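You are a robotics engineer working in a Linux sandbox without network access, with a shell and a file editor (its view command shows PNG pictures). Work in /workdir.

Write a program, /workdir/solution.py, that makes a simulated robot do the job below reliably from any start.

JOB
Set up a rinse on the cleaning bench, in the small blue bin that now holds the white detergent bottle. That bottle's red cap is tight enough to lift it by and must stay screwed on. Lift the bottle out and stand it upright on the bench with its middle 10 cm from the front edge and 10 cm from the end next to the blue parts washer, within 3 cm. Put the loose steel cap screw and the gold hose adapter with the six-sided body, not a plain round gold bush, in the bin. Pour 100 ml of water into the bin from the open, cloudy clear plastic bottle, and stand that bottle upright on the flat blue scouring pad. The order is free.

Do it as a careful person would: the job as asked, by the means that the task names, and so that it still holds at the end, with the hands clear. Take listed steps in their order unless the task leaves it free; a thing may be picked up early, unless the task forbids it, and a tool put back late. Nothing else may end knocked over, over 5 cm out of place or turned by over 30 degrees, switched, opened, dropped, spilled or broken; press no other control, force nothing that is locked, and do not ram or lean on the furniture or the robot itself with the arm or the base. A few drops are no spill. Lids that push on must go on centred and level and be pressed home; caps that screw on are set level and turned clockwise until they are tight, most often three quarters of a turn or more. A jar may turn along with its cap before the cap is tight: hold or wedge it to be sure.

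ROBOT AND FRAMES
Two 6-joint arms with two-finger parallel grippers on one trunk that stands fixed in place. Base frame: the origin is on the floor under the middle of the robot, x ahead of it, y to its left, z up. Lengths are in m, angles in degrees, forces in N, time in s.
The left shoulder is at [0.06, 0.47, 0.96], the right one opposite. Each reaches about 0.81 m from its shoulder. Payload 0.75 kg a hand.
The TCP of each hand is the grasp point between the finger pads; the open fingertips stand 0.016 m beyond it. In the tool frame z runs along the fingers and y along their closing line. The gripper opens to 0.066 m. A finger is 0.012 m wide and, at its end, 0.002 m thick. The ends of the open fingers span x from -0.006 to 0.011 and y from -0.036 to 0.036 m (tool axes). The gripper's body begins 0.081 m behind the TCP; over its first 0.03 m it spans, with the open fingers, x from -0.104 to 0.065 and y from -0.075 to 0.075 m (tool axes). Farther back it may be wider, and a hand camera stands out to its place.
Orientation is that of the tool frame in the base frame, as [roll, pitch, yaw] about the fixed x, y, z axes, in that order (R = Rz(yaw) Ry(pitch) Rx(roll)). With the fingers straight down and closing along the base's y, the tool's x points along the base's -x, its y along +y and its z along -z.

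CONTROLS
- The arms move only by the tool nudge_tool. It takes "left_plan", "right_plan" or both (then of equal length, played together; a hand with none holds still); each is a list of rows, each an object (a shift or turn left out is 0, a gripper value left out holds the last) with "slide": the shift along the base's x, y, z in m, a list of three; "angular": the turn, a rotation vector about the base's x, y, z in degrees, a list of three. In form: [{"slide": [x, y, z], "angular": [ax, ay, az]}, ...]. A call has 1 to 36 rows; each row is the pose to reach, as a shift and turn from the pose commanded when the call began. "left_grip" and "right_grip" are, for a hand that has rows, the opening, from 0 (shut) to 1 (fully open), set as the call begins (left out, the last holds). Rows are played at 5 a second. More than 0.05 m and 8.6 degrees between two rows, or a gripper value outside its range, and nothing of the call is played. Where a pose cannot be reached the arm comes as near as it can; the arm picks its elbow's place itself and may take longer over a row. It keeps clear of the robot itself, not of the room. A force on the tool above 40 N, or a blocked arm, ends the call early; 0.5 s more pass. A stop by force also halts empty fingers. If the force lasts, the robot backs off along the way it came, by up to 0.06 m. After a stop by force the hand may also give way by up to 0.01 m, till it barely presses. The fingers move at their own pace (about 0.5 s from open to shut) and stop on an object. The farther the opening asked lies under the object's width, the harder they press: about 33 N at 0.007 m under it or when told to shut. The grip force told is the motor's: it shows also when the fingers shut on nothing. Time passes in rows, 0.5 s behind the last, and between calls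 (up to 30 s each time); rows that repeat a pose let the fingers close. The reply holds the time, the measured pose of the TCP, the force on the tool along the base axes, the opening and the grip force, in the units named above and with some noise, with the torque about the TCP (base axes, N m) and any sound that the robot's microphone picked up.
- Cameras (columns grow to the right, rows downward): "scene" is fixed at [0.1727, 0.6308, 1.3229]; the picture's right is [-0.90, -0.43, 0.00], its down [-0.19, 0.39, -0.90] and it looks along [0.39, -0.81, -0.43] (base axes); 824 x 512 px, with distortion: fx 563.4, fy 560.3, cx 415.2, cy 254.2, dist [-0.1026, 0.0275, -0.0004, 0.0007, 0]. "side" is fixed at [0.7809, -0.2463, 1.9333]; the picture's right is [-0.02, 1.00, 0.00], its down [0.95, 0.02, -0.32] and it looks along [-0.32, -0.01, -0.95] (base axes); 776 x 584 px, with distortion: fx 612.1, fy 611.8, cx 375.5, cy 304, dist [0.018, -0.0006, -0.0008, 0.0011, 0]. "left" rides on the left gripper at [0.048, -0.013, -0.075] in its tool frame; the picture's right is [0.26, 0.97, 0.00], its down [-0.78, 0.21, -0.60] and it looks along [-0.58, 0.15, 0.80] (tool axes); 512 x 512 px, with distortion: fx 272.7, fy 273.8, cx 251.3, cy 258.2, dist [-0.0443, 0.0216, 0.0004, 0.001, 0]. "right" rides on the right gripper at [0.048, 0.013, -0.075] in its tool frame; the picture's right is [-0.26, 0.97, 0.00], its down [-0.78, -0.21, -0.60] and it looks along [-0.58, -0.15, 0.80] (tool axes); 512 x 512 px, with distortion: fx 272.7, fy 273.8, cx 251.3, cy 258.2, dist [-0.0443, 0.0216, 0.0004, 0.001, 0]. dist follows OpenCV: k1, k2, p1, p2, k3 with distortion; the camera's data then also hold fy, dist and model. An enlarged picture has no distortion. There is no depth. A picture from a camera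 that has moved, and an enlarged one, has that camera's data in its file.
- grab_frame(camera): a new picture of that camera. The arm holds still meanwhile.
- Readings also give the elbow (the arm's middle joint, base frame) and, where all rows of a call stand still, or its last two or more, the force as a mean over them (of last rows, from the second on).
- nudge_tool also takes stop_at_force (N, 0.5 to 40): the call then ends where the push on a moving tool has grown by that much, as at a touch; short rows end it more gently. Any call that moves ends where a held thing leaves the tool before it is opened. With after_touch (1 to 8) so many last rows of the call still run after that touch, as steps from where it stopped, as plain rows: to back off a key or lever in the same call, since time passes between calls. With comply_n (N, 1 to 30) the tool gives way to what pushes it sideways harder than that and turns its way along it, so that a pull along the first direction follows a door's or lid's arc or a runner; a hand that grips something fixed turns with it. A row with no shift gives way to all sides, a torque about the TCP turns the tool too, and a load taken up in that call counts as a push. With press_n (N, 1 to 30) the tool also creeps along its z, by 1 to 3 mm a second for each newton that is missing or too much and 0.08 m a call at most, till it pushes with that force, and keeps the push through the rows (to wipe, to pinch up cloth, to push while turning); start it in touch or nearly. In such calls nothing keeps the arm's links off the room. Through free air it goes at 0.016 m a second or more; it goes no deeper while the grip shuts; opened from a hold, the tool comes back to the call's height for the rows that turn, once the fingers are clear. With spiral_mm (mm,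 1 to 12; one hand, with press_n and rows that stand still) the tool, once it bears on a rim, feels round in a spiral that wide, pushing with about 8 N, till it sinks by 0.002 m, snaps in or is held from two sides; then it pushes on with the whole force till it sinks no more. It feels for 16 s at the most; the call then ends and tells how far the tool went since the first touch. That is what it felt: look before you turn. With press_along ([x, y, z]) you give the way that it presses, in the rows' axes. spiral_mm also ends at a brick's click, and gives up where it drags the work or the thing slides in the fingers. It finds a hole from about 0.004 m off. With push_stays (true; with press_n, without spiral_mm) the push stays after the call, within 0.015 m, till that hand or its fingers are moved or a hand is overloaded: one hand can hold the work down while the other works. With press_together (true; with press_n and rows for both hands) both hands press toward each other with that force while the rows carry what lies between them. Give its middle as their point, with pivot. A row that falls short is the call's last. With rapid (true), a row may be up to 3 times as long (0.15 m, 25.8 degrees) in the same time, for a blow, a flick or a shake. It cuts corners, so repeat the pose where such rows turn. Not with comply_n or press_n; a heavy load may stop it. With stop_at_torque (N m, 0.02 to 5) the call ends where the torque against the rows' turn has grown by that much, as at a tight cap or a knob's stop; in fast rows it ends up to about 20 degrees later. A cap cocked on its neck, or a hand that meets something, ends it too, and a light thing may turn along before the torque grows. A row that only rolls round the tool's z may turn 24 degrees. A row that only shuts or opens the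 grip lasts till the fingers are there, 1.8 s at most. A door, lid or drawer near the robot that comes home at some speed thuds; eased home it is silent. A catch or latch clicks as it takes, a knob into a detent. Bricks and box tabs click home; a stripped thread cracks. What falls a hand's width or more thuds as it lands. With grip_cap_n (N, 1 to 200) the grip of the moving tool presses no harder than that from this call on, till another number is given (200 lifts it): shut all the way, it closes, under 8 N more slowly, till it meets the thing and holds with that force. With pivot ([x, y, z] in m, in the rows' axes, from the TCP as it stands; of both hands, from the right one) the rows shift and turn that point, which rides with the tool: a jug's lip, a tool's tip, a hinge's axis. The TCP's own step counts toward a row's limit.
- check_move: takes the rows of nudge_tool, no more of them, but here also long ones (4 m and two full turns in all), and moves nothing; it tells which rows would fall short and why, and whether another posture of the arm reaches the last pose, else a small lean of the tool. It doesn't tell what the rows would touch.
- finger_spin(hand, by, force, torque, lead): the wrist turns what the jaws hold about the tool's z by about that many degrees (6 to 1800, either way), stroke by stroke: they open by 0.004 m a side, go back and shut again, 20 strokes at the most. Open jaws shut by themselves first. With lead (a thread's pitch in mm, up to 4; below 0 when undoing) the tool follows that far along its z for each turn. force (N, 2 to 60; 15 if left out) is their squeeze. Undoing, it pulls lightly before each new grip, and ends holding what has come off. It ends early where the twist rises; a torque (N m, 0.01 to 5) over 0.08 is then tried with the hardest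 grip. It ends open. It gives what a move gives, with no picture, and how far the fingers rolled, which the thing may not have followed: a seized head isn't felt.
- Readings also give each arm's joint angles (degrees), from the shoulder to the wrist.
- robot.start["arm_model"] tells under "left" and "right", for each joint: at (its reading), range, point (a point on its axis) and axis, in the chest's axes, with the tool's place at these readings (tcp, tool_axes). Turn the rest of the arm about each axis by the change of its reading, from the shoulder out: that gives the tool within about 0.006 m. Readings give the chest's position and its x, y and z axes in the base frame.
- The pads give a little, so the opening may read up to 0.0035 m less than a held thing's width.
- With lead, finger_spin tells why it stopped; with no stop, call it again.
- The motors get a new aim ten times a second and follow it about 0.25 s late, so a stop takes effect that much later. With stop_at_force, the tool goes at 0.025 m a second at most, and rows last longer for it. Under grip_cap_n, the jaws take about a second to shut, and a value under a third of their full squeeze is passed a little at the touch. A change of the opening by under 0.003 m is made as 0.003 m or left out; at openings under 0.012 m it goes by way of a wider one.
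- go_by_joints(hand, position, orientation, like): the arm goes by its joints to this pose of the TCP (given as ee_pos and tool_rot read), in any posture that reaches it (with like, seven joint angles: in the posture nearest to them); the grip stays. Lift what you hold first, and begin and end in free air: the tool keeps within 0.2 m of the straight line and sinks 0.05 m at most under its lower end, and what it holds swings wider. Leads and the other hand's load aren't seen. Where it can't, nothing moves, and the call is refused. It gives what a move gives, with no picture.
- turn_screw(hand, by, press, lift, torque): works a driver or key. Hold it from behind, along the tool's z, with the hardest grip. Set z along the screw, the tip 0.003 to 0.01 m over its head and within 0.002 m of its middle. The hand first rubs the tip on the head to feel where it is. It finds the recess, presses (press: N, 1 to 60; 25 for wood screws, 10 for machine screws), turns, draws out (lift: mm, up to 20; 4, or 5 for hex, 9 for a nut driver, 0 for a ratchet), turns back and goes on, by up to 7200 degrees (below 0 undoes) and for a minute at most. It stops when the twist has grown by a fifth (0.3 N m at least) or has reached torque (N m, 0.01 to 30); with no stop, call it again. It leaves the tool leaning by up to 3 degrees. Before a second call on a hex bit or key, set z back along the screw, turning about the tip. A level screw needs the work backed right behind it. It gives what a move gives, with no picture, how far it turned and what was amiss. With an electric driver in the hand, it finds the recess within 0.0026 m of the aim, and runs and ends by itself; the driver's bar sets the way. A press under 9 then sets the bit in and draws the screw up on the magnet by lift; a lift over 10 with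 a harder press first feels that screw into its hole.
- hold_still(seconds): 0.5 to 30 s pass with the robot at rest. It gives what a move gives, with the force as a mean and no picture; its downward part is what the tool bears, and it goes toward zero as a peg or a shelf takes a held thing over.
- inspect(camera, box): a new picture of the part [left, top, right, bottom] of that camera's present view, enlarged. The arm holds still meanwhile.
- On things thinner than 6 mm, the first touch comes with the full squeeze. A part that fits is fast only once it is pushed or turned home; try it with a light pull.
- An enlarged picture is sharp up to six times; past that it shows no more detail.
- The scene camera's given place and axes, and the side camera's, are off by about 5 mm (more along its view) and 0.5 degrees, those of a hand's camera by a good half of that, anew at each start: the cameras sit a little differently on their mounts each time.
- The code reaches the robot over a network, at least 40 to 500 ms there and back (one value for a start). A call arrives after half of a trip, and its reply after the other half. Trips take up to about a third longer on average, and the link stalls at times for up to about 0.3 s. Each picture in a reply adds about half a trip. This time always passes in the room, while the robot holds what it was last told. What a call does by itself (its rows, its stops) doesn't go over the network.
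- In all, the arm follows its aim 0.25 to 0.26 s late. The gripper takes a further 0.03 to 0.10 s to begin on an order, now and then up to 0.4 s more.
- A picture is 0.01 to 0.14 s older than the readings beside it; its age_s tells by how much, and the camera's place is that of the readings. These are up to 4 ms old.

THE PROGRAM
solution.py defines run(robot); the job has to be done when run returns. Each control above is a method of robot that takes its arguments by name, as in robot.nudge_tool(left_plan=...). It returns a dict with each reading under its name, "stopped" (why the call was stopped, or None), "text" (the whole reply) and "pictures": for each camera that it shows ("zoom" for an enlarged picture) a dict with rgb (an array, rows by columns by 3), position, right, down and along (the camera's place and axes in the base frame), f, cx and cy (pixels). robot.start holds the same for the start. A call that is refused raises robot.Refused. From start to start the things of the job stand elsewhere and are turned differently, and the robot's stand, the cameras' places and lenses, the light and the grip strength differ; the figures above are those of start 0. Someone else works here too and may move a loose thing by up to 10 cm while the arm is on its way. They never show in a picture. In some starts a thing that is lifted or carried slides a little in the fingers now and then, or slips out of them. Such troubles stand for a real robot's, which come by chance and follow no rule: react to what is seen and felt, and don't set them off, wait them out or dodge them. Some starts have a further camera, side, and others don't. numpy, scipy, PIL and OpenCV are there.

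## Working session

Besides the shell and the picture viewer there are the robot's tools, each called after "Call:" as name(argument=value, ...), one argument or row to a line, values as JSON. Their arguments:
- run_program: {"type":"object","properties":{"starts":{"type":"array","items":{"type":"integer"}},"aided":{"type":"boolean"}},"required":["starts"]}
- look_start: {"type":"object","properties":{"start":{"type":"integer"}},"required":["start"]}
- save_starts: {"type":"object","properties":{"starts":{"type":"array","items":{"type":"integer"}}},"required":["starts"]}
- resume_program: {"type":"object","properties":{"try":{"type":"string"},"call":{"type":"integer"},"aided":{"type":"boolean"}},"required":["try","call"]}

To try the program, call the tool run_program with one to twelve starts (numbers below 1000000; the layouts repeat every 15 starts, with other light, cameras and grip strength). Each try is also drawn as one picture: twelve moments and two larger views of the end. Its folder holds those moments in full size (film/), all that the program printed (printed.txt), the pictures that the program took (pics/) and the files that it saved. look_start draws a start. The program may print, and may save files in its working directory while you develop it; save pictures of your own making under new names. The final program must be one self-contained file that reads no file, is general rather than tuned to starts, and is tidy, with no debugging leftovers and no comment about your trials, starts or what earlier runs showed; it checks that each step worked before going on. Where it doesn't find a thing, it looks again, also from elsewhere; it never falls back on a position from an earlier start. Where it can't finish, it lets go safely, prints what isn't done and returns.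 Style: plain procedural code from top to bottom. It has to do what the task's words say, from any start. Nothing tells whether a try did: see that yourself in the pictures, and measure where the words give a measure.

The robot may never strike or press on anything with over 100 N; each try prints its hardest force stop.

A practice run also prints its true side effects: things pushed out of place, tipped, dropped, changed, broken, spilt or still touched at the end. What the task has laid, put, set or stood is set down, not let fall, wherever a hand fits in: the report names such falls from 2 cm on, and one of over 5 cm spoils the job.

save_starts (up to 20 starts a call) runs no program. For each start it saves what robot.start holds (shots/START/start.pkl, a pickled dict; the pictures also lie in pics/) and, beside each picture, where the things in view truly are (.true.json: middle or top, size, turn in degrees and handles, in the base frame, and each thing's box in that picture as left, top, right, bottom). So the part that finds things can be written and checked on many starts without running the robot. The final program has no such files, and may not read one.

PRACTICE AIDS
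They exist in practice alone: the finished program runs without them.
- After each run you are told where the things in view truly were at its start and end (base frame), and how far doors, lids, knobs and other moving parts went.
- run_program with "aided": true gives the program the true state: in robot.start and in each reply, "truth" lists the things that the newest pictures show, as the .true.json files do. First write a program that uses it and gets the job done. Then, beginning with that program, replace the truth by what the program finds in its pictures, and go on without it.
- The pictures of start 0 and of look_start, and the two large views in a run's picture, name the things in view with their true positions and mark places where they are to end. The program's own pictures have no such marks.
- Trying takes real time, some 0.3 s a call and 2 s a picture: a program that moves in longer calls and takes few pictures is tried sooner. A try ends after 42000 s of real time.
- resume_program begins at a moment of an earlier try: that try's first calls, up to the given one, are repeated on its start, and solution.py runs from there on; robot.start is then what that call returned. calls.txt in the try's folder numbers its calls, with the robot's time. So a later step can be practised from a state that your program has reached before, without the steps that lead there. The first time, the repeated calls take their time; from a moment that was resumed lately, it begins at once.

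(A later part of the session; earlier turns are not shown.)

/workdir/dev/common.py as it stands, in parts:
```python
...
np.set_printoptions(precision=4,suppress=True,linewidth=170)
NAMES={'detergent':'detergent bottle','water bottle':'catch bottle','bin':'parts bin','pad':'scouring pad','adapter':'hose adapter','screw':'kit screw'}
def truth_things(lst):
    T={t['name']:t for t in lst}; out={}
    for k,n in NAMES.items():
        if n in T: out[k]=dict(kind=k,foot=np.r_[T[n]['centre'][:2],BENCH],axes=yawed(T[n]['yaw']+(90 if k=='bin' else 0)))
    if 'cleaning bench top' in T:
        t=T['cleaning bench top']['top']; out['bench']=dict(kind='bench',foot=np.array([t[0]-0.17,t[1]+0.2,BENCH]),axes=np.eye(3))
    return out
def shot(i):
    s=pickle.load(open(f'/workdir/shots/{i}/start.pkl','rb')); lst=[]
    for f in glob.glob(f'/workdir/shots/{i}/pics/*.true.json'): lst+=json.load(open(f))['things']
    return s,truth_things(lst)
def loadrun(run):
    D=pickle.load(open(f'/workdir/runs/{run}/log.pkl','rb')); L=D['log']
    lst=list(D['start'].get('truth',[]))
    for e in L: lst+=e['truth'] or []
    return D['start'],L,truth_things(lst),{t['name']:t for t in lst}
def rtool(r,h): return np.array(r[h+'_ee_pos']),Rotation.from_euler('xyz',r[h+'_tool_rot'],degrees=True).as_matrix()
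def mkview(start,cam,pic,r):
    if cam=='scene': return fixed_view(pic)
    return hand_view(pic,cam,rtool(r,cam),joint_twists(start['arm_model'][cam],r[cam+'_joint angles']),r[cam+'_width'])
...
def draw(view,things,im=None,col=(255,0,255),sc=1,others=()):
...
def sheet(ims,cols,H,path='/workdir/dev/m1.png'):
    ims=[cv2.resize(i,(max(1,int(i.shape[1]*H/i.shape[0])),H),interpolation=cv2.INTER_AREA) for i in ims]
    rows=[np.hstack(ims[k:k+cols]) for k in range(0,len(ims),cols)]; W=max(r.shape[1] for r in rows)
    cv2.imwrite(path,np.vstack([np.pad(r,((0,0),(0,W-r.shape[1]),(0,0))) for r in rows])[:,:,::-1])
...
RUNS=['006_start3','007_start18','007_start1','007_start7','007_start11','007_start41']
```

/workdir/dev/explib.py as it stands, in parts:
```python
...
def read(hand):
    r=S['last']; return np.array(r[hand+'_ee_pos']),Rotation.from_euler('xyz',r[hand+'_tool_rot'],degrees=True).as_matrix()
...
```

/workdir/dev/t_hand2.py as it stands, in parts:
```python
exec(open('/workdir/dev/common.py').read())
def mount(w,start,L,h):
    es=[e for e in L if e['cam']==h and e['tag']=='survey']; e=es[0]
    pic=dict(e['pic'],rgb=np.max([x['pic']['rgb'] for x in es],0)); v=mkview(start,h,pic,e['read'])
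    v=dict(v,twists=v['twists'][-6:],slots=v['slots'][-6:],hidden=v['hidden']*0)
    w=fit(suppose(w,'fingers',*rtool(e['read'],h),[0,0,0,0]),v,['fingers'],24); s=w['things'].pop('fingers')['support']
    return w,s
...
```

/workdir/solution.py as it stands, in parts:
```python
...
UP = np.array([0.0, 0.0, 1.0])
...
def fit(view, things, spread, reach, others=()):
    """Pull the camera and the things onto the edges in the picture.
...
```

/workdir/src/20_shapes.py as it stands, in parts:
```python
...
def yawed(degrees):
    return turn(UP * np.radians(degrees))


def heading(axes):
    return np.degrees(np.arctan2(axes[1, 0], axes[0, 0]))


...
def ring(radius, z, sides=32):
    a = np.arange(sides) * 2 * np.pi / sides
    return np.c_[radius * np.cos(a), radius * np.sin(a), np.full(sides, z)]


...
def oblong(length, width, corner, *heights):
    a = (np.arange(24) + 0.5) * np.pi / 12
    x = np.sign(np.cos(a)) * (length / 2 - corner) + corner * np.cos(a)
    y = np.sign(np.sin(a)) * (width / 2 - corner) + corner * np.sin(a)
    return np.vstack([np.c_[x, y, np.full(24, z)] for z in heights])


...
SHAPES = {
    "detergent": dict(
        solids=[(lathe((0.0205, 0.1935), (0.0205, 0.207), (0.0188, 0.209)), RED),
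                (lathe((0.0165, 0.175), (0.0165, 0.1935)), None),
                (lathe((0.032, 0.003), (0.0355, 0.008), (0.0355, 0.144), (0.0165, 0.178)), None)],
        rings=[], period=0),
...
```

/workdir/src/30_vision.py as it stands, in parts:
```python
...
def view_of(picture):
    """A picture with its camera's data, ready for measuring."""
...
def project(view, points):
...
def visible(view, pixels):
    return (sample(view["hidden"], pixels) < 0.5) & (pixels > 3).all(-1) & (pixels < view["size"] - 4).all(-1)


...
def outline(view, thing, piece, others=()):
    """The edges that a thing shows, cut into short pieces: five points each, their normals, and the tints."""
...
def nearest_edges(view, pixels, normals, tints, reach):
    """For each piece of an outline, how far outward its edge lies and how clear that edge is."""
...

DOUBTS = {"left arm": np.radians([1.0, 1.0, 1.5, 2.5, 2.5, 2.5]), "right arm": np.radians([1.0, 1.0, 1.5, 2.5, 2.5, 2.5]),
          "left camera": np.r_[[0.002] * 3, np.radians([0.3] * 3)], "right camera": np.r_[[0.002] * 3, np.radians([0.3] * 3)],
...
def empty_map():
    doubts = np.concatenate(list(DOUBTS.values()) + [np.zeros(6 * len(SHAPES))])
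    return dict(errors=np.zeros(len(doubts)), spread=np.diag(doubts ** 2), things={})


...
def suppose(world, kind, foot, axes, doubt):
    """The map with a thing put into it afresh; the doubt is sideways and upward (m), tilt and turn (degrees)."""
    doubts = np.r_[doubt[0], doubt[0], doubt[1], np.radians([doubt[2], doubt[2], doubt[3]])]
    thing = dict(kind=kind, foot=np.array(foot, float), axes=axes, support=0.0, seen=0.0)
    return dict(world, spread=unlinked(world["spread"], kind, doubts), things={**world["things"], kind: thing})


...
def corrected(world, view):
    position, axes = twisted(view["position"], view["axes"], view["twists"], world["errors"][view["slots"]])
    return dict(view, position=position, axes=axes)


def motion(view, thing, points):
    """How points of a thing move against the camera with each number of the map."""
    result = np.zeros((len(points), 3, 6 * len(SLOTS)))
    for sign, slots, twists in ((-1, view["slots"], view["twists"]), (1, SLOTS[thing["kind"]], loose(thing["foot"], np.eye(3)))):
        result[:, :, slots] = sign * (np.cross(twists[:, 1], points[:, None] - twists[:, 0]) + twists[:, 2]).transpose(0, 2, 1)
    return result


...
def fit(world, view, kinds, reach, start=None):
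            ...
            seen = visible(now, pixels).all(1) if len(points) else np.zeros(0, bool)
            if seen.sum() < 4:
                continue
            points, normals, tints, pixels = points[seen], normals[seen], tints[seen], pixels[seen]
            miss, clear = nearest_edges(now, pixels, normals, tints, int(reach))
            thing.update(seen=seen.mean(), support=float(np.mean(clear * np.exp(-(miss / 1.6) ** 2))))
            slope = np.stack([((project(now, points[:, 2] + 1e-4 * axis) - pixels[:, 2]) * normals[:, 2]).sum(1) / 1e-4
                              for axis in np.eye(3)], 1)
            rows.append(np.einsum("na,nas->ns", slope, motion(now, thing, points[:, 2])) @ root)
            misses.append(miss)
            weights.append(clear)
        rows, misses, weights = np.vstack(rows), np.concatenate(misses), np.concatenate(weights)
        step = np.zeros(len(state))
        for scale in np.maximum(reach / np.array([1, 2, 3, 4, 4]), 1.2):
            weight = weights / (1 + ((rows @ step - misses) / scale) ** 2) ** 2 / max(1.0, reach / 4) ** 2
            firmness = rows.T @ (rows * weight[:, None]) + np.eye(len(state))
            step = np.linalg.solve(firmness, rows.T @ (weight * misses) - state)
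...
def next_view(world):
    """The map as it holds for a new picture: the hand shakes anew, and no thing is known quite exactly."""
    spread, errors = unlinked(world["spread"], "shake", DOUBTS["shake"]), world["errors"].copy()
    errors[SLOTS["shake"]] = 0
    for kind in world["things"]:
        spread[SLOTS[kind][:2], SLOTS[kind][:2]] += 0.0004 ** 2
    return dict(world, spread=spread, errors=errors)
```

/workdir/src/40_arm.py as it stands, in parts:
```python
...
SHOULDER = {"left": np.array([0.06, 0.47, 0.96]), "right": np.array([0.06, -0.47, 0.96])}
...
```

View /workdir/dev/h_007_start41.png

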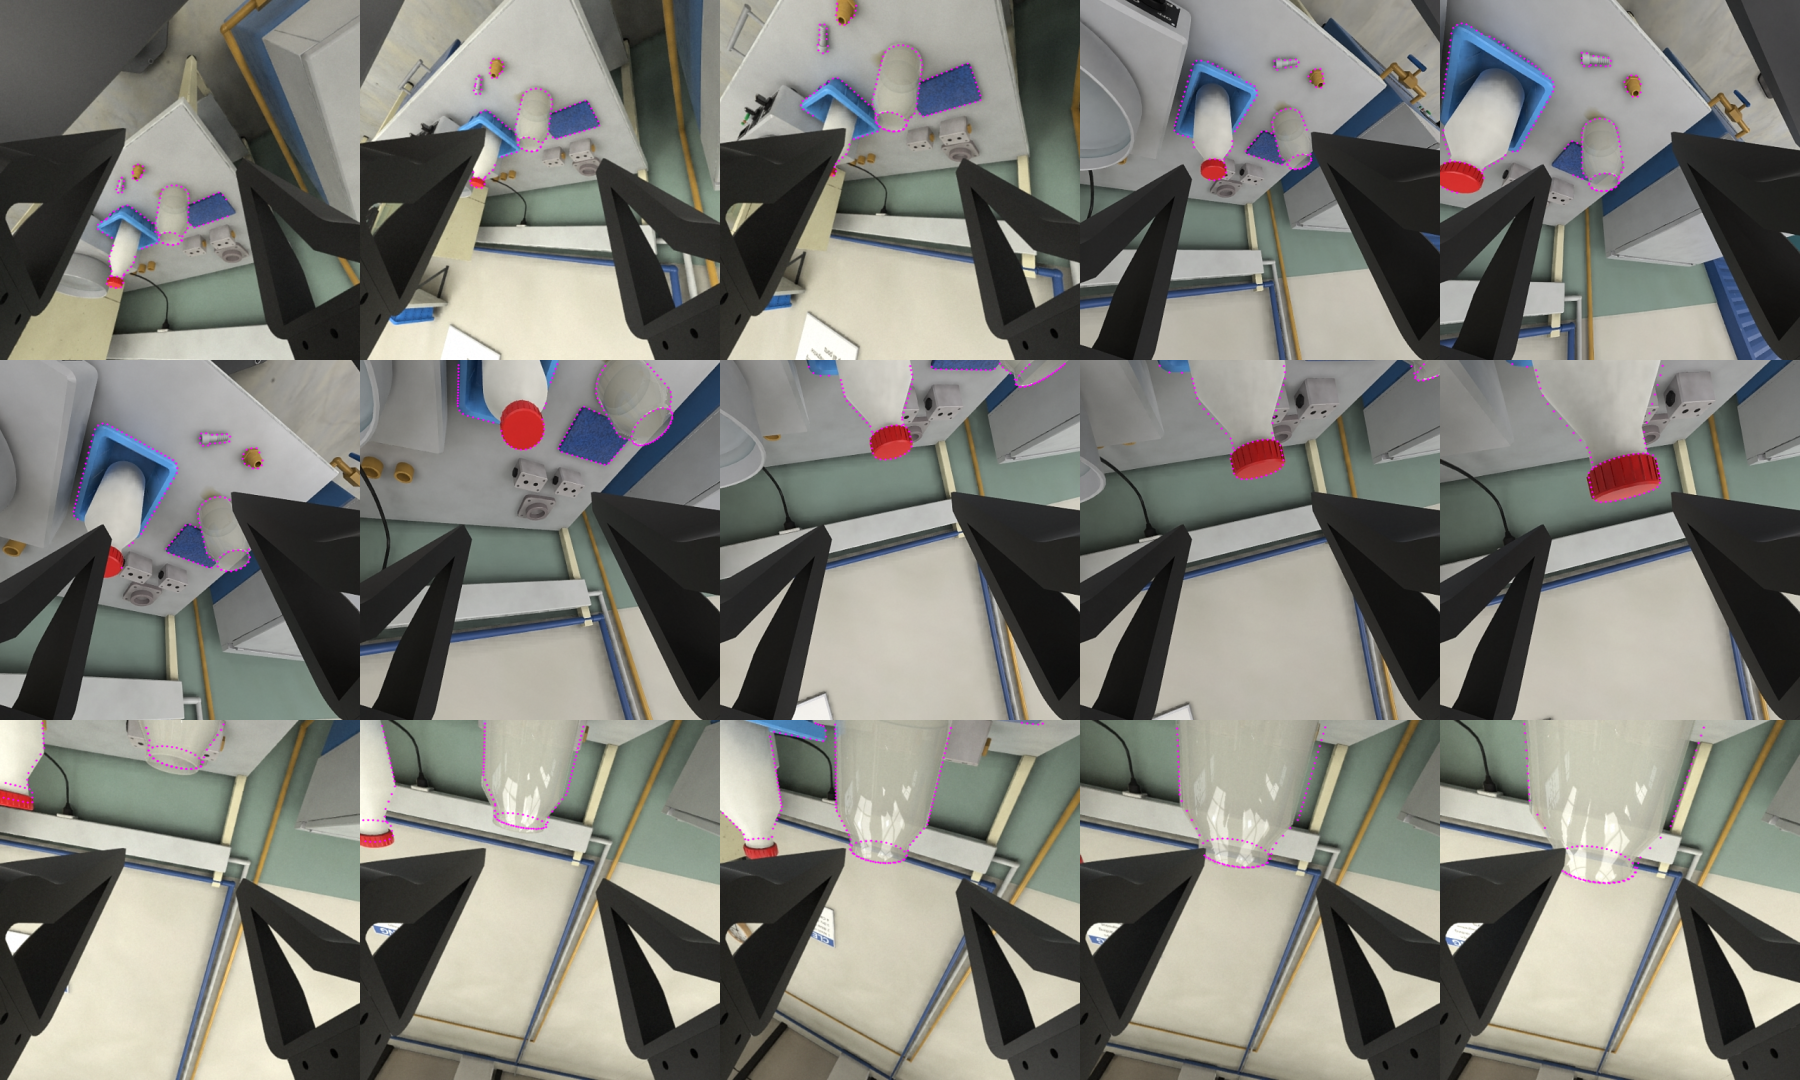

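```bash
cd /workdir; cat > dev/t_shape.py <<'E'
exec(open('/workdir/dev/t_hand2.py').read().split("if __name__")[0])
from scipy.optimize import least_squares
DOUBTS['shake']=np.r_[[0.004]*3,np.radians([0.7]*3)]
OBS=[]
for run in RUNS:
    start,L,T,_=loadrun(run); w=empty_map()
    for k,t in T.items(): w=suppose(w,k,t['foot'],t['axes'],[0.0005,0.0,0.0,0.3])
    for h in ('left','right'): w,s=mount(w,start,L,h)
    first=set(); kinds=[k for k in T if k!='bench']
    for i in range(2,len(L)):
        e=L[i]; h=e['cam']; v=mkview(start,h,e['pic'],e['read']); w=next_view(w); c=[]
        opts=[None]+[(SLOTS[h+' arm'][k],sg*0.06) for k in (3,4,5) for sg in (1,-1)] if h not in first else [None]+[(SLOTS['shake'][k],sg*0.005) for k in (0,1) for sg in (1,-1)] if e['tag']=='jar' else [None]
        for j in opts:
            st=np.zeros(len(w['errors']))
            if j: st[j[0]]=j[1]
            c.append(fit(w,v,kinds,24 if h not in first else 16,st))
        first.add(h)
        w=max(c,key=lambda m:sum(m['things'][k]['support']*m['things'][k]['seen'] for k in kinds))
        c=corrected(w,v); c={k:x for k,x in c.items() if k not in('log','blurs')}
        OBS.append(dict(run=run,i=i,h=h,tag=e['tag'],view={k:x for k,x in v.items() if k not in('log','blurs')},fitted=c,T=T,errors=w['errors'].copy(),read=e['read']))
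pickle.dump(OBS,open('dev/obs.pkl','wb'))
E
time python dev/t_shape.py
cat > dev/t_shape2.py <<'E'
exec(open('/workdir/dev/common.py').read())
OBS=pickle.load(open('dev/obs.pkl','rb'))
def prep(c): return dict(c,log=np.log(c['rgb'].astype(np.float32)+12),blurs={})
res={}
for o in OBS:
    c=prep(o['fitted'])
    for k,t in o['T'].items():
        P,N,Ti=outline(c,t,6,o['T'].values())
        if len(P)<4: continue
        px=project(c,P); ok=visible(c,px).all(1)
        if ok.sum()<3: continue
        P,N,Ti,px=P[ok],N[ok],Ti[ok],px[ok]; miss,cl=nearest_edges(c,px,N,Ti,6 if k!='bench' else 12)
        slope=np.stack([((project(c,P[:,2]+1e-4*a)-px[:,2])*N[:,2]).sum(1)/1e-4 for a in np.eye(3)],1); g=np.linalg.norm(slope,axis=1)
        loc=(P[:,2]-t['foot'])@t['axes']
        for a,m,q,gg,s in zip(loc,miss,cl,g,slope/g[:,None]):
            if q>0.6: res.setdefault((k,o['tag']!='survey'),[]).append(np.r_[a,m/gg*1000,s,m])
for (k,near),r in sorted(res.items()):
    r=np.array(r)
    if k in('detergent','water bottle'):
        print(k,'near' if near else 'far')
        for z0 in np.arange(0,0.21,0.008):
            out=''
            for nm,sel in (('side',abs(r[:,6])<0.6),('up',r[:,6]>=0.6),('down',r[:,6]<=-0.6)):
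                q=r[sel&(r[:,2]>=z0-1e-4)&(r[:,2]<z0+0.008-1e-4)]
                if len(q)>12: out+=' %s n%d %.1f(%.1f)'%(nm,len(q),np.median(q[:,3]),np.subtract(*np.percentile(q[:,3],[75,25])))
            if out: print('  z %.3f'%z0,out)
    elif k=='bench':
        for nm,sel in (('front top',(abs(r[:,0])<1e-4)&(r[:,2]>-.001)),('front low',(abs(r[:,0])<1e-4)&(r[:,2]<-.001)),('end top',(abs(r[:,1])<1e-4)&(r[:,2]>-.001)),('end low',(abs(r[:,1])<1e-4)&(r[:,2]<-.001))):
            q=r[sel]
            if len(q): print(k,near,nm,len(q),np.percentile(q[:,3],[10,25,50,75,90]).round(1),q[:,4:7].mean(0))
    else: print(k,near,len(r),np.percentile(r[:,3],[10,25,50,75,90]).round(1))
E
python dev/t_shape2.py
```

```text
adapter False 437 [-2.5 -1.6 -0.9 -0.2  0.1]
bench False front top 192 [-0.7 -0.3  0.2  0.7  0.9] [ 0.996   0.     -0.0862]
bench False front low 751 [-2.9 -2.1 -1.5 -0.4  0.2] [0.9869 0.     0.1404]
bench False end top 588 [-4.1 -2.7 -0.8  0.7  1.7] [-0.      0.7225  0.6181]
bench False end low 344 [0.2 1.3 2.  3.1 4. ] [ 0.      0.99   -0.1291]
bench True end top 402 [-6.7 -5.1 -1.1  0.7  1.4] [-0.      0.5649  0.8105]
bin False 1542 [-0.5 -0.1  0.3  0.7  1.1]
bin True 78 [-0.5 -0.2  0.1  0.5  1.2]
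detergent far
  z 0.120  side n24 0.8(0.5)
  z 0.128  side n16 0.7(0.6)
  z 0.136  side n30 0.3(0.8)
  z 0.144  side n128 -1.3(1.0)
  z 0.152  side n54 -1.7(0.8)
  z 0.160  side n44 -1.7(1.0)
  z 0.168  side n38 -0.8(1.8)
  z 0.192  side n98 -0.2(1.0) down n121 -0.8(1.1)
  z 0.200  side n119 -0.3(1.1) up n22 -0.5(1.0)
  z 0.208  up n126 -0.2(0.7)
detergent near
  z 0.064  side n13 0.9(1.0)
  z 0.072  side n27 0.6(1.2)
  z 0.080  side n44 0.2(1.3)
  z 0.088  side n57 0.2(0.8)
  z 0.096  side n59 0.4(1.3)
  z 0.104  side n64 0.4(1.3)
  z 0.112  side n69 0.3(1.6)
  z 0.120  side n78 0.4(1.8)
  z 0.128  side n112 0.5(1.3)
  z 0.136  side n142 0.4(1.8)
  z 0.144  side n182 -1.5(1.4)
  z 0.152  side n120 -1.6(1.4)
  z 0.160  side n118 -1.4(2.0)
  z 0.168  side n116 -1.0(2.1)
  z 0.176  side n102 0.4(1.5)
  z 0.184  side n80 0.2(1.4)
  z 0.192  side n130 0.1(1.3) down n279 0.2(0.5)
  z 0.200  side n118 0.3(1.4) up n21 -0.2(1.1)
  z 0.208  up n286 -0.2(0.5)
pad False 1031 [-1.7 -1.1 -0.6 -0.1  0.2]
pad True 341 [-0.7 -0.3  0.1  0.4  0.8]
screw False 501 [-4.1 -3.1 -1.1 -0.3  1.5]
water bottle far
  z 0.000  side n346 -0.0(2.6) down n69 6.1(5.8)
  z 0.008  side n38 -0.6(1.2)
  z 0.016  side n54 -0.0(0.9)
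  z 0.024  side n41 0.1(0.9)
  z 0.032  side n50 0.2(0.5)
  z 0.040  side n50 0.3(2.9)
  z 0.048  side n52 -0.3(3.4)
  z 0.056  side n48 -0.5(2.6)
  z 0.064  side n40 -0.2(1.3)
  z 0.072  side n62 -0.3(1.1)
  z 0.080  side n42 -0.2(1.0)
  z 0.088  side n53 -0.1(0.9)
  z 0.096  side n49 -0.0(0.9)
  z 0.104  side n165 0.2(0.7)
  z 0.112  side n59 -0.3(1.0)
  z 0.120  side n32 -0.3(0.8)
  z 0.136  side n352 -0.2(1.3) up n451 0.0(0.6) down n234 -0.2(0.6)
water bottle near
  z 0.048  side n28 0.1(1.0)
  z 0.056  side n60 0.0(1.0)
  z 0.064  side n95 -0.2(1.0)
  z 0.072  side n129 -0.1(0.8)
  z 0.080  side n146 -0.2(0.8)
  z 0.088  side n148 -0.1(0.8)
  z 0.096  side n152 0.1(0.9)
  z 0.104  side n149 0.1(1.1)
  z 0.112  side n92 -0.1(1.2)
  z 0.120  side n102 -0.1(1.2)
  z 0.128  side n83 0.2(1.0)
  z 0.136  side n270 -0.0(0.9) up n988 -0.1(0.5) down n545 -0.2(1.2)
real	0m24.199s
user	0m23.897s
sys	0m0.296s
```

```bash
cd /workdir; sed -i 's/(lathe((0.0165, 0.175), (0.0165, 0.1935)), None)/(lathe((0.0168, 0.177), (0.0168, 0.1935)), None)/; s/(lathe((0.032, 0.003), (0.0355, 0.008), (0.0355, 0.144), (0.0165, 0.178)), None)/(lathe((0.032, 0.003), (0.036, 0.008), (0.036, 0.139), (0.0168, 0.177)), None)/' src/20_shapes.py
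cat > dev/t_crop.py <<'E'
exec(open('/workdir/dev/common.py').read())
OBS=pickle.load(open('dev/obs.pkl','rb')); kind=sys.argv[1]; ims=[]
for o in OBS:
    if o['i'] not in (4,6,7): continue
    c=o['fitted']; t=o['T'][kind]; p=project(c,t['foot']+UP*0.012).astype(int)
    if not (40<p[0]<470 and 40<p[1]<470): continue
    ims.append(draw(c,[t],sc=5)[(p[1]-36)*5:(p[1]+36)*5,(p[0]-36)*5:(p[0]+36)*5])
sheet(ims[:12],6,300)
E
python dev/t_crop.py screw
cat > dev/t_sag.py <<'E'
exec(open('/workdir/dev/common.py').read())
OBS=pickle.load(open('dev/obs.pkl','rb'))
def prep(c): return dict(c,log=np.log(c['rgb'].astype(np.float32)+12),blurs={})
# per view: information on the camera pose from the edges
rowsets=[]
for o in OBS:
    c=prep(o['fitted']); rows=[];ms=[]
    for k,t in o['T'].items():
        if k in('bench','screw'): continue
        P,N,Ti=outline(c,t,8,o['T'].values())
        if len(P)<4: continue
        px=project(c,P); ok=visible(c,px).all(1)
        if ok.sum()<3: continue
        P,N,Ti,px=P[ok],N[ok],Ti[ok],px[ok]; miss,cl=nearest_edges(c,px,N,Ti,3)
        slope=np.stack([((project(c,P[:,2]+1e-4*a)-px[:,2])*N[:,2]).sum(1)/1e-4 for a in np.eye(3)],1)
        J=np.einsum('na,nas->ns',slope,motion(c,t,P[:,2]))[:,c['slots']]; w=np.sqrt(cl/(1+(miss/1.2)**2)**2)/2
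        rows.append(J*w[:,None]); ms.append((miss+J@o['errors'][c['slots']])*w)
    J=np.vstack(rows); m=np.concatenate(ms)
    Js=J[:,6:12]*np.r_[[.0007]*3,[.002]*3]; C=np.eye(len(m))+Js@Js.T; Li=np.linalg.inv(np.linalg.cholesky(C))
    tw=o['view']['twists'][:6]; p,R=rtool(o['read'],o['h']); el=np.array(o['read'][o['h']+'_elbow']); wr=p-0.2*R[:,2]; sh=SHOULDER[o['h']]
    masses=[(0,(sh+el)/2,1.2),(2,(el+wr)/2,1.0),(4,wr+0.085*R[:,2],0.9)]
    tau=np.array([sum(np.cross(c_-tw[j,0],[0,0,-9.81*m_])@tw[j,1] for first,c_,m_ in masses if first>=min(j,4)-(j<2)*1) for j in range(6)])
    rowsets.append((o,Li@J,Li@m,tau))
print([ (r[0]['i'],r[3].round(1)) for r in rowsets[:15]])
keys=sorted({(o['run'],o['h']) for o in OBS})
for name,feat in (('none',lambda t:np.zeros((6,1))),('lin',lambda t:np.diag(t)),('lin+back',lambda t:np.c_[np.diag(t),np.diag(np.tanh(t/0.15))])):
    nf=feat(np.zeros(6)).shape[1]; n=12*len(keys)+nf; A=[];b=[]
    for o,J,m,tau in rowsets:
        a=np.zeros((len(m),n)); k=keys.index((o['run'],o['h'])); a[:,12*k:12*k+6]=J[:,:6]; a[:,12*k+6:12*k+12]=J[:,12:]; a[:,-nf:]=J[:,:6]@feat(tau); A.append(a); b.append(m)
    pr=np.r_[np.tile(np.r_[DOUBTS['left arm'],[.0007]*3,[.004]*3],len(keys)),[0.03]*nf]; m0=np.zeros(n)
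    for k,key in enumerate(keys): m0[12*k+6:12*k+12]=[o for o in OBS if (o['run'],o['h'])==key][0]['errors'][SLOTS[key[1]+' camera']]
    A=np.vstack(A+[np.diag(1/pr)]); b=np.concatenate(b+[m0/pr]); x=np.linalg.lstsq(A,b,rcond=None)[0]; sd=np.sqrt(np.diag(np.linalg.inv(A.T@A)))
    print(name,'chi2 %.0f'%((A@x-b)**2).sum(),'coef deg/Nm',np.degrees(x[-nf:]).round(2),'sd',np.degrees(sd[-nf:]).round(2))
    if name!='lin+back':
        for k,key in enumerate(keys): print('  ',key,np.degrees(x[12*k:12*k+6]).round(1))
E
python dev/t_shape.py; python dev/t_sag.py
```

```text
[(2, array([ 0. ,  3.2,  4.1, -0. ,  0.1,  0. ])), (3, array([ 0. ,  2.8,  4.3, -0. ,  0.4, -0. ])), (4, array([ 0. ,  4.6,  4.5, -0. ,  0.4,  0. ])), (5, array([ 0. ,  3.9,  4.2, -0. ,  0.3, -0. ])), (6, array([ 0. ,  6.4,  4.3, -0. ,  0.3, -0. ])), (7, array([ 0. ,  7.1,  4.2, -0. ,  0.1, -0. ])), (8, array([ 0. ,  7.2,  4.3, -0. ,  0.4, -0. ])), (9, array([0. , 4.6, 4.7, 0.2, 0.4, 0. ])), (10, array([ 0. ,  5.6,  4.6,  0.2,  0.3, -0. ])), (11, array([0. , 6.6, 4.5, 0.2, 0.3, 0. ])), (12, array([ 0. ,  7.1,  4. ,  0.6,  0.3, -0. ])), (13, array([ 0. ,  7.9,  2.9,  0.5,  0.6, -0. ])), (14, array([ 0. ,  7.3,  2.7,  0.3,  0.7, -0. ])), (15, array([ 0. ,  8.5,  3.2,  0.4,  0.6, -0. ])), (16, array([ 0. ,  8.7,  3.3,  0.5,  0.6, -0. ]))]
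none chi2 638 coef deg/Nm [-0.] sd [1.72]
   ('006_start3', 'left') [ 0.2  0.1  0.1 -0.  -0.1 -2.7]
   ('006_start3', 'right') [ 1.  -0.5  0.5 -2.3 -0.2  0.9]
   ('007_start1', 'left') [-0.8  0.3 -0.7  1.8  1.6 -0.3]
   ('007_start1', 'right') [-1.1 -0.3  0.1  3.1  0.9 -0.9]
   ('007_start11', 'left') [-0.2 -0.5  0.7  2.2 -1.2 -4.8]
   ('007_start11', 'right') [-0.5  0.2 -0.5  0.6  1.8 -0. ]
   ('007_start18', 'left') [ 0.2 -0.1  0.3 -0.   0.1 -2.9]
   ('007_start18', 'right') [ 1.1 -0.3  0.4 -2.3 -0.2  1. ]
   ('007_start41', 'left') [-0.2 -0.5  0.8  2.1 -1.3 -4.7]
   ('007_start41', 'right') [-0.5  0.7 -0.9  0.7  1.9  0.3]
   ('007_start7', 'left') [-0.1 -0.4  0.2  1.5 -0.3  0.7]
   ('007_start7', 'right') [-1.1 -1.   0.3  3.5  0.1  0.6]
lin chi2 609 coef deg/Nm [-0.    0.02 -0.08  0.49  0.15 -0.05] sd [1.72 0.01 0.03 0.16 0.11 1.71]
   ('006_start3', 'left') [ 0.2 -0.3  0.6 -0.2 -0.1 -2.6]
   ('006_start3', 'right') [ 1.  -0.6  0.9 -2.3 -0.3  0.8]
   ('007_start1', 'left') [-0.8 -0.1 -0.2  1.7  1.6 -0.3]
   ('007_start1', 'right') [-1.1 -0.5  0.5  3.   0.9 -0.9]
   ('007_start11', 'left') [-0.2 -0.8  1.2  2.1 -1.1 -4.8]
   ('007_start11', 'right') [-0.5  0.  -0.1  0.6  1.8 -0.1]
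   ('007_start18', 'left') [ 0.2 -0.5  0.7 -0.2  0.1 -2.9]
   ('007_start18', 'right') [ 1.1 -0.5  0.8 -2.3 -0.2  0.9]
   ('007_start41', 'left') [-0.2 -0.8  1.3  2.  -1.3 -4.7]
   ('007_start41', 'right') [-0.5  0.6 -0.6  0.7  1.8  0.3]
   ('007_start7', 'left') [-0.1 -0.7  0.7  1.4 -0.3  0.8]
   ('007_start7', 'right') [-1.1 -1.2  0.7  3.5  0.   0.5]
lin+back chi2 596 coef deg/Nm [-0.    0.03 -0.1  -0.19 -0.18 -0.05 -0.   -0.48  0.62  0.3   0.33 -0.33] sd [1.72 0.01 0.04 0.31 0.19 1.71 1.72 0.3  0.45 0.13 0.17 1.53]
```

View /workdir/dev/m1.png

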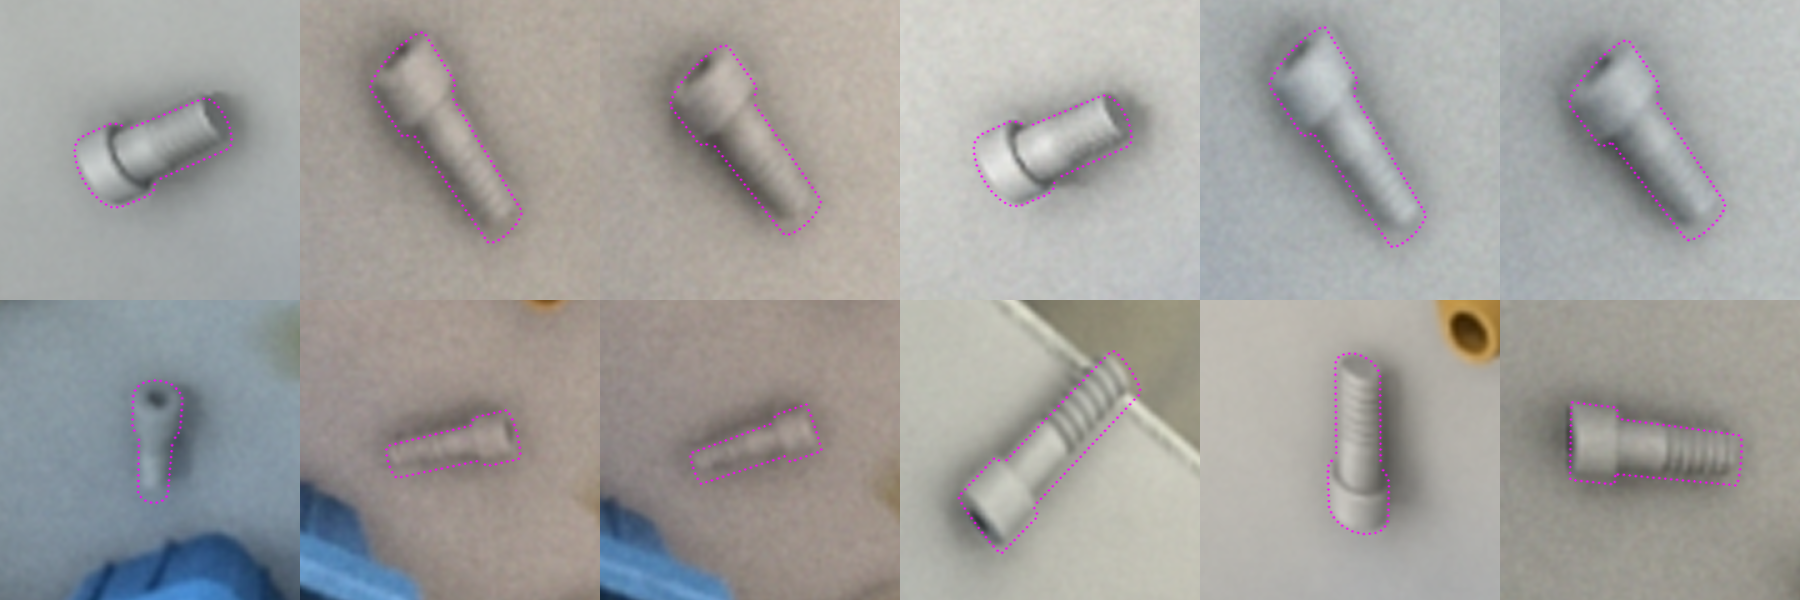

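```bash
cd /workdir; cat > dev/t_lay.py <<'E'
exec(open('/workdir/dev/common.py').read())
for i in range(15):
    lst=[]
    for j in range(i,60,15):
        for f in glob.glob(f'/workdir/shots/{j}/pics/*.true.json'): lst+=json.load(open(f))['things']
    T=truth_things(lst); N={}
    for t in lst: N.setdefault(t['name'],t)
    c=T['bench']['foot'][:2]
    f=lambda p: '(%.0f,%.0f)'%tuple(np.array(p[:2])*100)
    g=lambda n: f(np.array(N[n].get('centre',N[n].get('top')))[:2]-c) if n in N else '-'
    s=shot(i)[0]
    print(i,'corner',f(c),'G',f(c+[.1,-.1]),'bin',f(T['bin']['foot']),'%.0f'%(heading(T['bin']['axes'])%180),'jar',f(T['water bottle']['foot']),'pad',f(T['pad']['foot']),'ad',f(T['adapter']['foot']),'sc',f(T['screw']['foot']),'%.0f'%heading(T['screw']['axes']),'| rel: power',g('ultrasonic bath power switch'),'oven',g('drying oven door'),'blocks',{f(np.array(t['centre'][:2])-c) for t in lst[:200] if t['name']=='oily valve block'},'L',f(s['left_ee_pos']),'R',f(s['right_ee_pos']))
print(N['ultrasonic bath power switch'],N['oily bush'])
E
python dev/t_lay.py
```

```text
0 corner (34,20) G (44,10) bin (55,-16) 0 jar (51,-3) pad (61,14) ad (41,-15) sc (36,-11) -74 | rel: power (7,-50) oven (19,-102) blocks set() L (28,7) R (29,-75)
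1 corner (34,25) G (44,15) bin (63,-8) 0 jar (58,10) pad (71,14) ad (43,-5) sc (51,-3) -40 | rel: power (7,-50) oven (19,-102) blocks set() L (27,10) R (27,-10)
2 corner (29,30) G (39,20) bin (47,-3) 0 jar (43,10) pad (54,22) ad (36,6) sc (32,-3) -170 | rel: power (7,-50) oven (19,-102) blocks {'(39,-11)'} L (31,17) R (36,-68)
3 corner (29,25) G (39,15) bin (50,-11) 0 jar (46,2) pad (57,14) ad (31,10) sc (35,-8) 76 | rel: power (7,-50) oven (19,-102) blocks set() L (31,17) R (31,-17)
4 corner (29,30) G (39,20) bin (50,-6) 0 jar (46,7) pad (54,22) ad (31,15) sc (36,-1) 126 | rel: power (7,-50) oven (19,-102) blocks set() L (31,18) R (35,-68)
5 corner (29,25) G (39,15) bin (50,-14) 0 jar (46,-0) pad (54,15) ad (31,5) sc (32,-9) 107 | rel: power (7,-50) oven (19,-102) blocks set() L (28,8) R (45,-53)
6 corner (29,20) G (39,10) bin (50,-17) 0 jar (48,-3) pad (57,14) ad (33,-8) sc (34,-16) 65 | rel: power (7,-50) oven (19,-102) blocks set() L (28,7) R (29,-21)
7 corner (29,25) G (39,15) bin (46,-8) 0 jar (42,5) pad (56,8) ad (32,11) sc (31,-6) 164 | rel: power (7,-50) oven - blocks {'(38,-11)'} L (27,10) R (26,-12)
8 corner (29,25) G (39,15) bin (53,-8) 0 jar (49,5) pad (60,19) ad (34,2) sc (40,-2) -54 | rel: power (7,-50) oven (19,-102) blocks set() L (27,11) R (26,-12)
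9 corner (29,30) G (39,20) bin (47,-3) 0 jar (43,10) pad (59,21) ad (32,12) sc (32,1) 35 | rel: power (7,-50) oven (19,-102) blocks {'(39,-11)', '(39,-22)'} L (29,20) R (28,-62)
10 corner (29,30) G (39,20) bin (50,-8) 0 jar (48,6) pad (56,20) ad (31,2) sc (35,-4) -68 | rel: power (7,-50) oven (19,-102) blocks set() L (27,11) R (34,-70)
11 corner (29,20) G (39,10) bin (50,-17) 0 jar (48,3) pad (59,6) ad (36,1) sc (36,-7) 122 | rel: power (7,-50) oven (19,-102) blocks set() L (27,10) R (31,-17)
12 corner (29,20) G (39,10) bin (54,-13) 0 jar (50,0) pad (62,9) ad (40,-11) sc (32,-14) -114 | rel: power (7,-50) oven (19,-102) blocks set() L (28,8) R (23,-67)
13 corner (29,20) G (39,10) bin (50,-17) 0 jar (47,-2) pad (57,12) ad (34,-5) sc (37,-13) 68 | rel: power (7,-50) oven (19,-102) blocks set() L (28,7) R (30,-19)
14 corner (29,25) G (39,15) bin (50,-12) 0 jar (45,3) pad (59,7) ad (36,-4) sc (37,-10) -73 | rel: power (7,-50) oven (19,-102) blocks set() L (28,9) R (39,-58)Traceback (most recent call last):
  File "/workdir/dev/t_lay.py", line 13, in <module>
    print(N['ultrasonic bath power switch'],N['oily bush'])
                                            ~^^^^^^^^^^^^^
KeyError: 'oily bush'
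```

```bash
cd /workdir; cat > dev/t_obst.py <<'E'
exec(open('/workdir/dev/common.py').read())
SHAPES['washer']=dict(solids=[(oblong(0.6,0.6,0.005,-0.4,0.2)+[0.3,0.3,0],None)],rings=[],period=0)
ims=[]
for i,cam in ((0,'side'),(7,'side'),(3,'scene'),(1,'scene')):
    s,T=shot(i); v=view_of(s['pictures'][cam]); c=T['bench']['foot']
    b=dict(kind='bath',foot=c+[0.23,-0.6,0],axes=yawed(90)); w=dict(kind='washer',foot=c+[0.0,0.13,0],axes=np.eye(3))
    ims.append(draw(v,[b,w,T['bench']]))
sheet(ims,2,600)
E
python dev/t_obst.py
```

```text
(no output)
```

View /workdir/dev/m1.png

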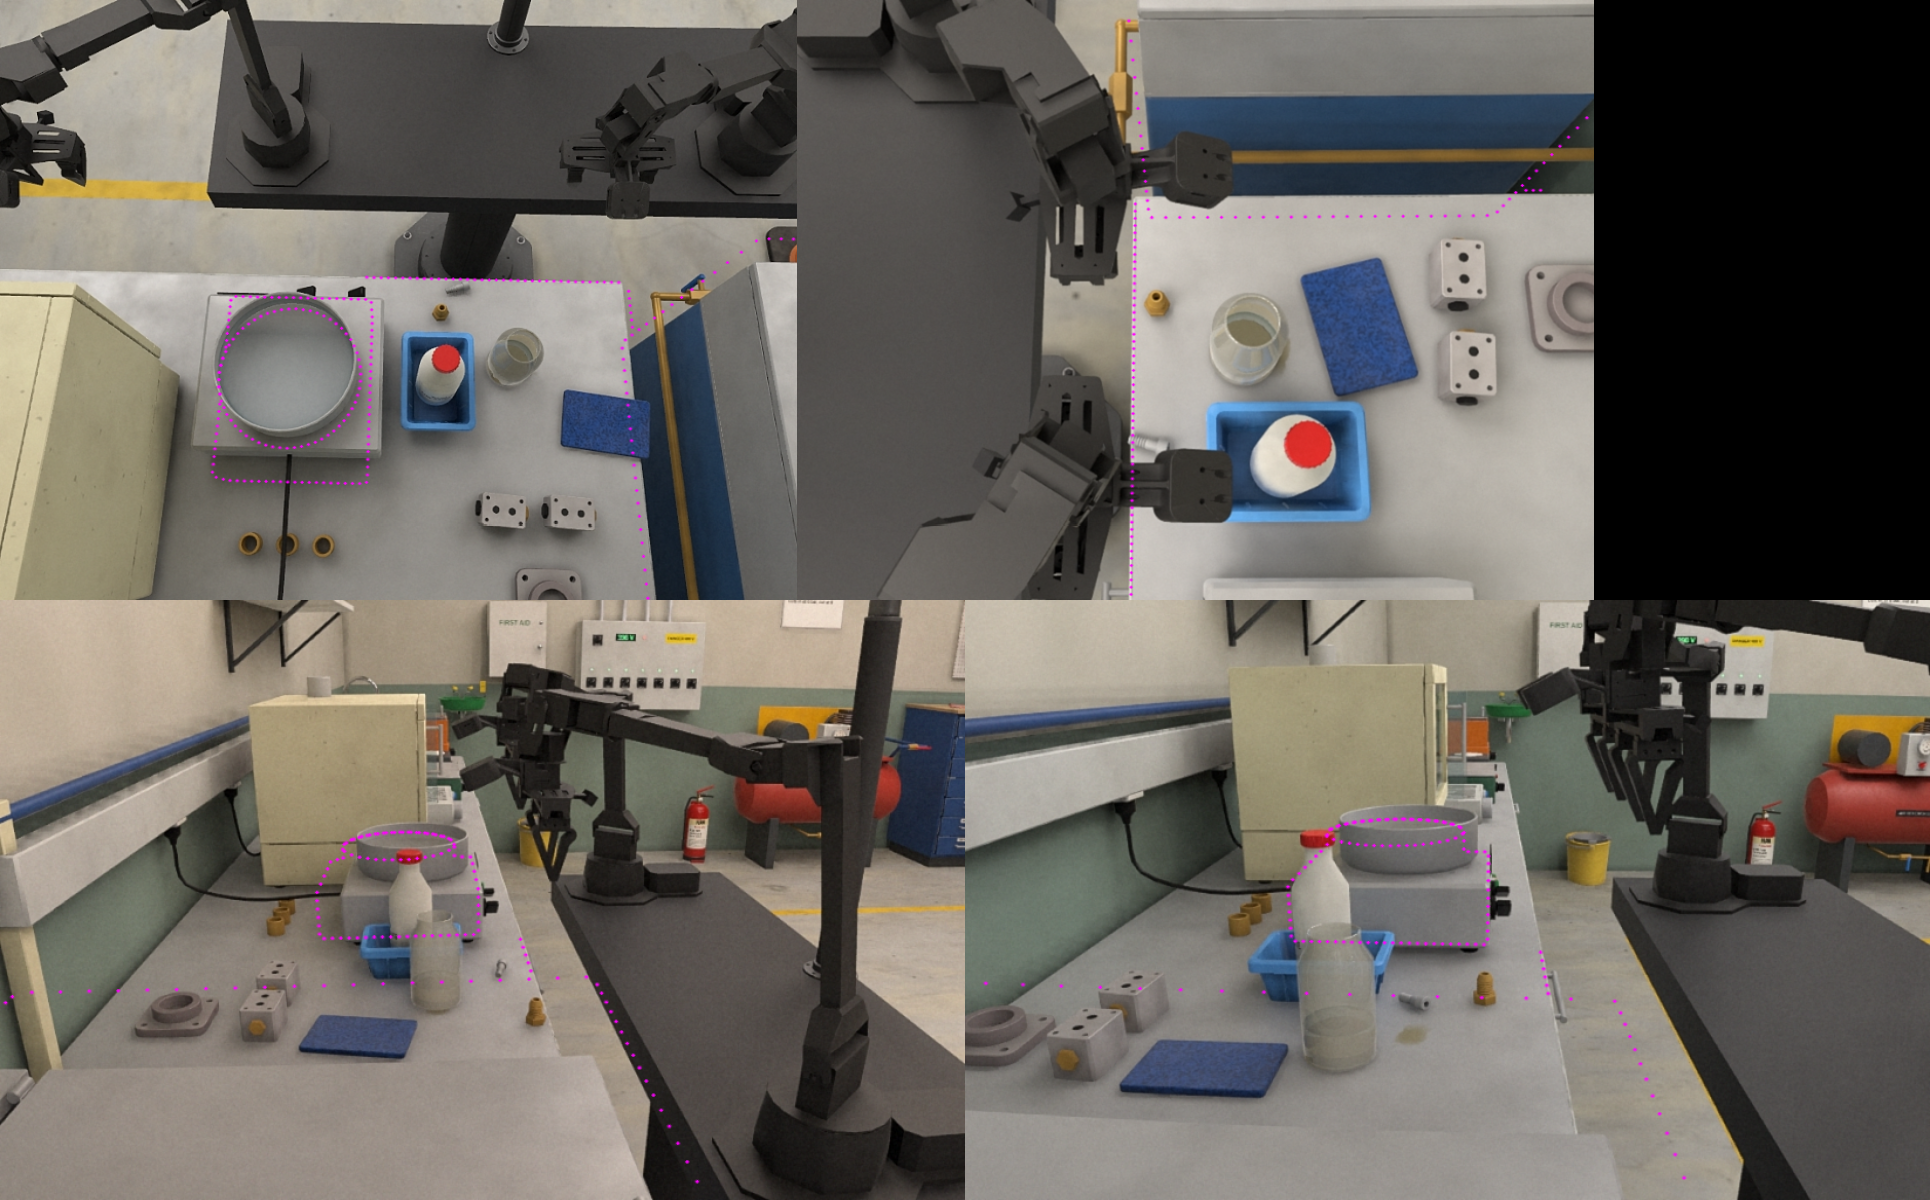

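```bash
cd /workdir; cat > dev/t_obst.py <<'E'
exec(open('/workdir/dev/common.py').read())
def box(v,im,lo,hi,col=(255,0,255)):
    C=np.array(list(itertools.product(*zip(lo,hi))))
    for a,b in itertools.combinations(C,2):
        if (a!=b).sum()==1:
            P=a+(b-a)*np.linspace(0,1,40)[:,None]; P=P[(P-v['position'])@v['axes'][:,2]>0.1]
            for p in project(v,P): cv2.circle(im,tuple(np.clip(p,-9999,9999).astype(int)),1,col,-1)
ims=[]
OBS=pickle.load(open('dev/obs.pkl','rb'))
V=[(view_of(shot(i)[0]['pictures'][cam]),shot(i)[1]) for i,cam in ((0,'side'),(3,'scene'),(5,'scene'),(8,'scene'))]+[(OBS[k]['fitted'],OBS[k]['T']) for k in (0,3,7)]
for v,T in V:
    c=T['bench']['foot']; im=v['rgb'].copy()
    box(v,im,c+[0.08,-0.74,0],c+[0.335,-0.455,0.105]); box(v,im,c+[-0.02,0.14,-0.3],c+[0.7,0.9,0.13],(0,255,0)); box(v,im,c+[0.19,-1.25,0],c+[0.62,-0.82,0.42],(255,255,0))
    box(v,im,[-0.25,-0.6,0.85],[0.18,0.6,0.88],(255,0,0))
    for p in project(v,c+[0.207,-0.6,0]+ring(0.112,0.175)): cv2.circle(im,tuple(p.astype(int)),1,(255,0,255),-1)
    ims.append(im)
sheet(ims[:4],2,560); sheet(ims[4:],3,512,'dev/m2.png'); a=cv2.imread('dev/m1.png'); b=cv2.imread('dev/m2.png'); cv2.imwrite('dev/m1.png',np.vstack([a,np.pad(b,((0,0),(0,a.shape[1]-b.shape[1]),(0,0)))]))
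E
python dev/t_obst.py
```

```text
(no output)
```

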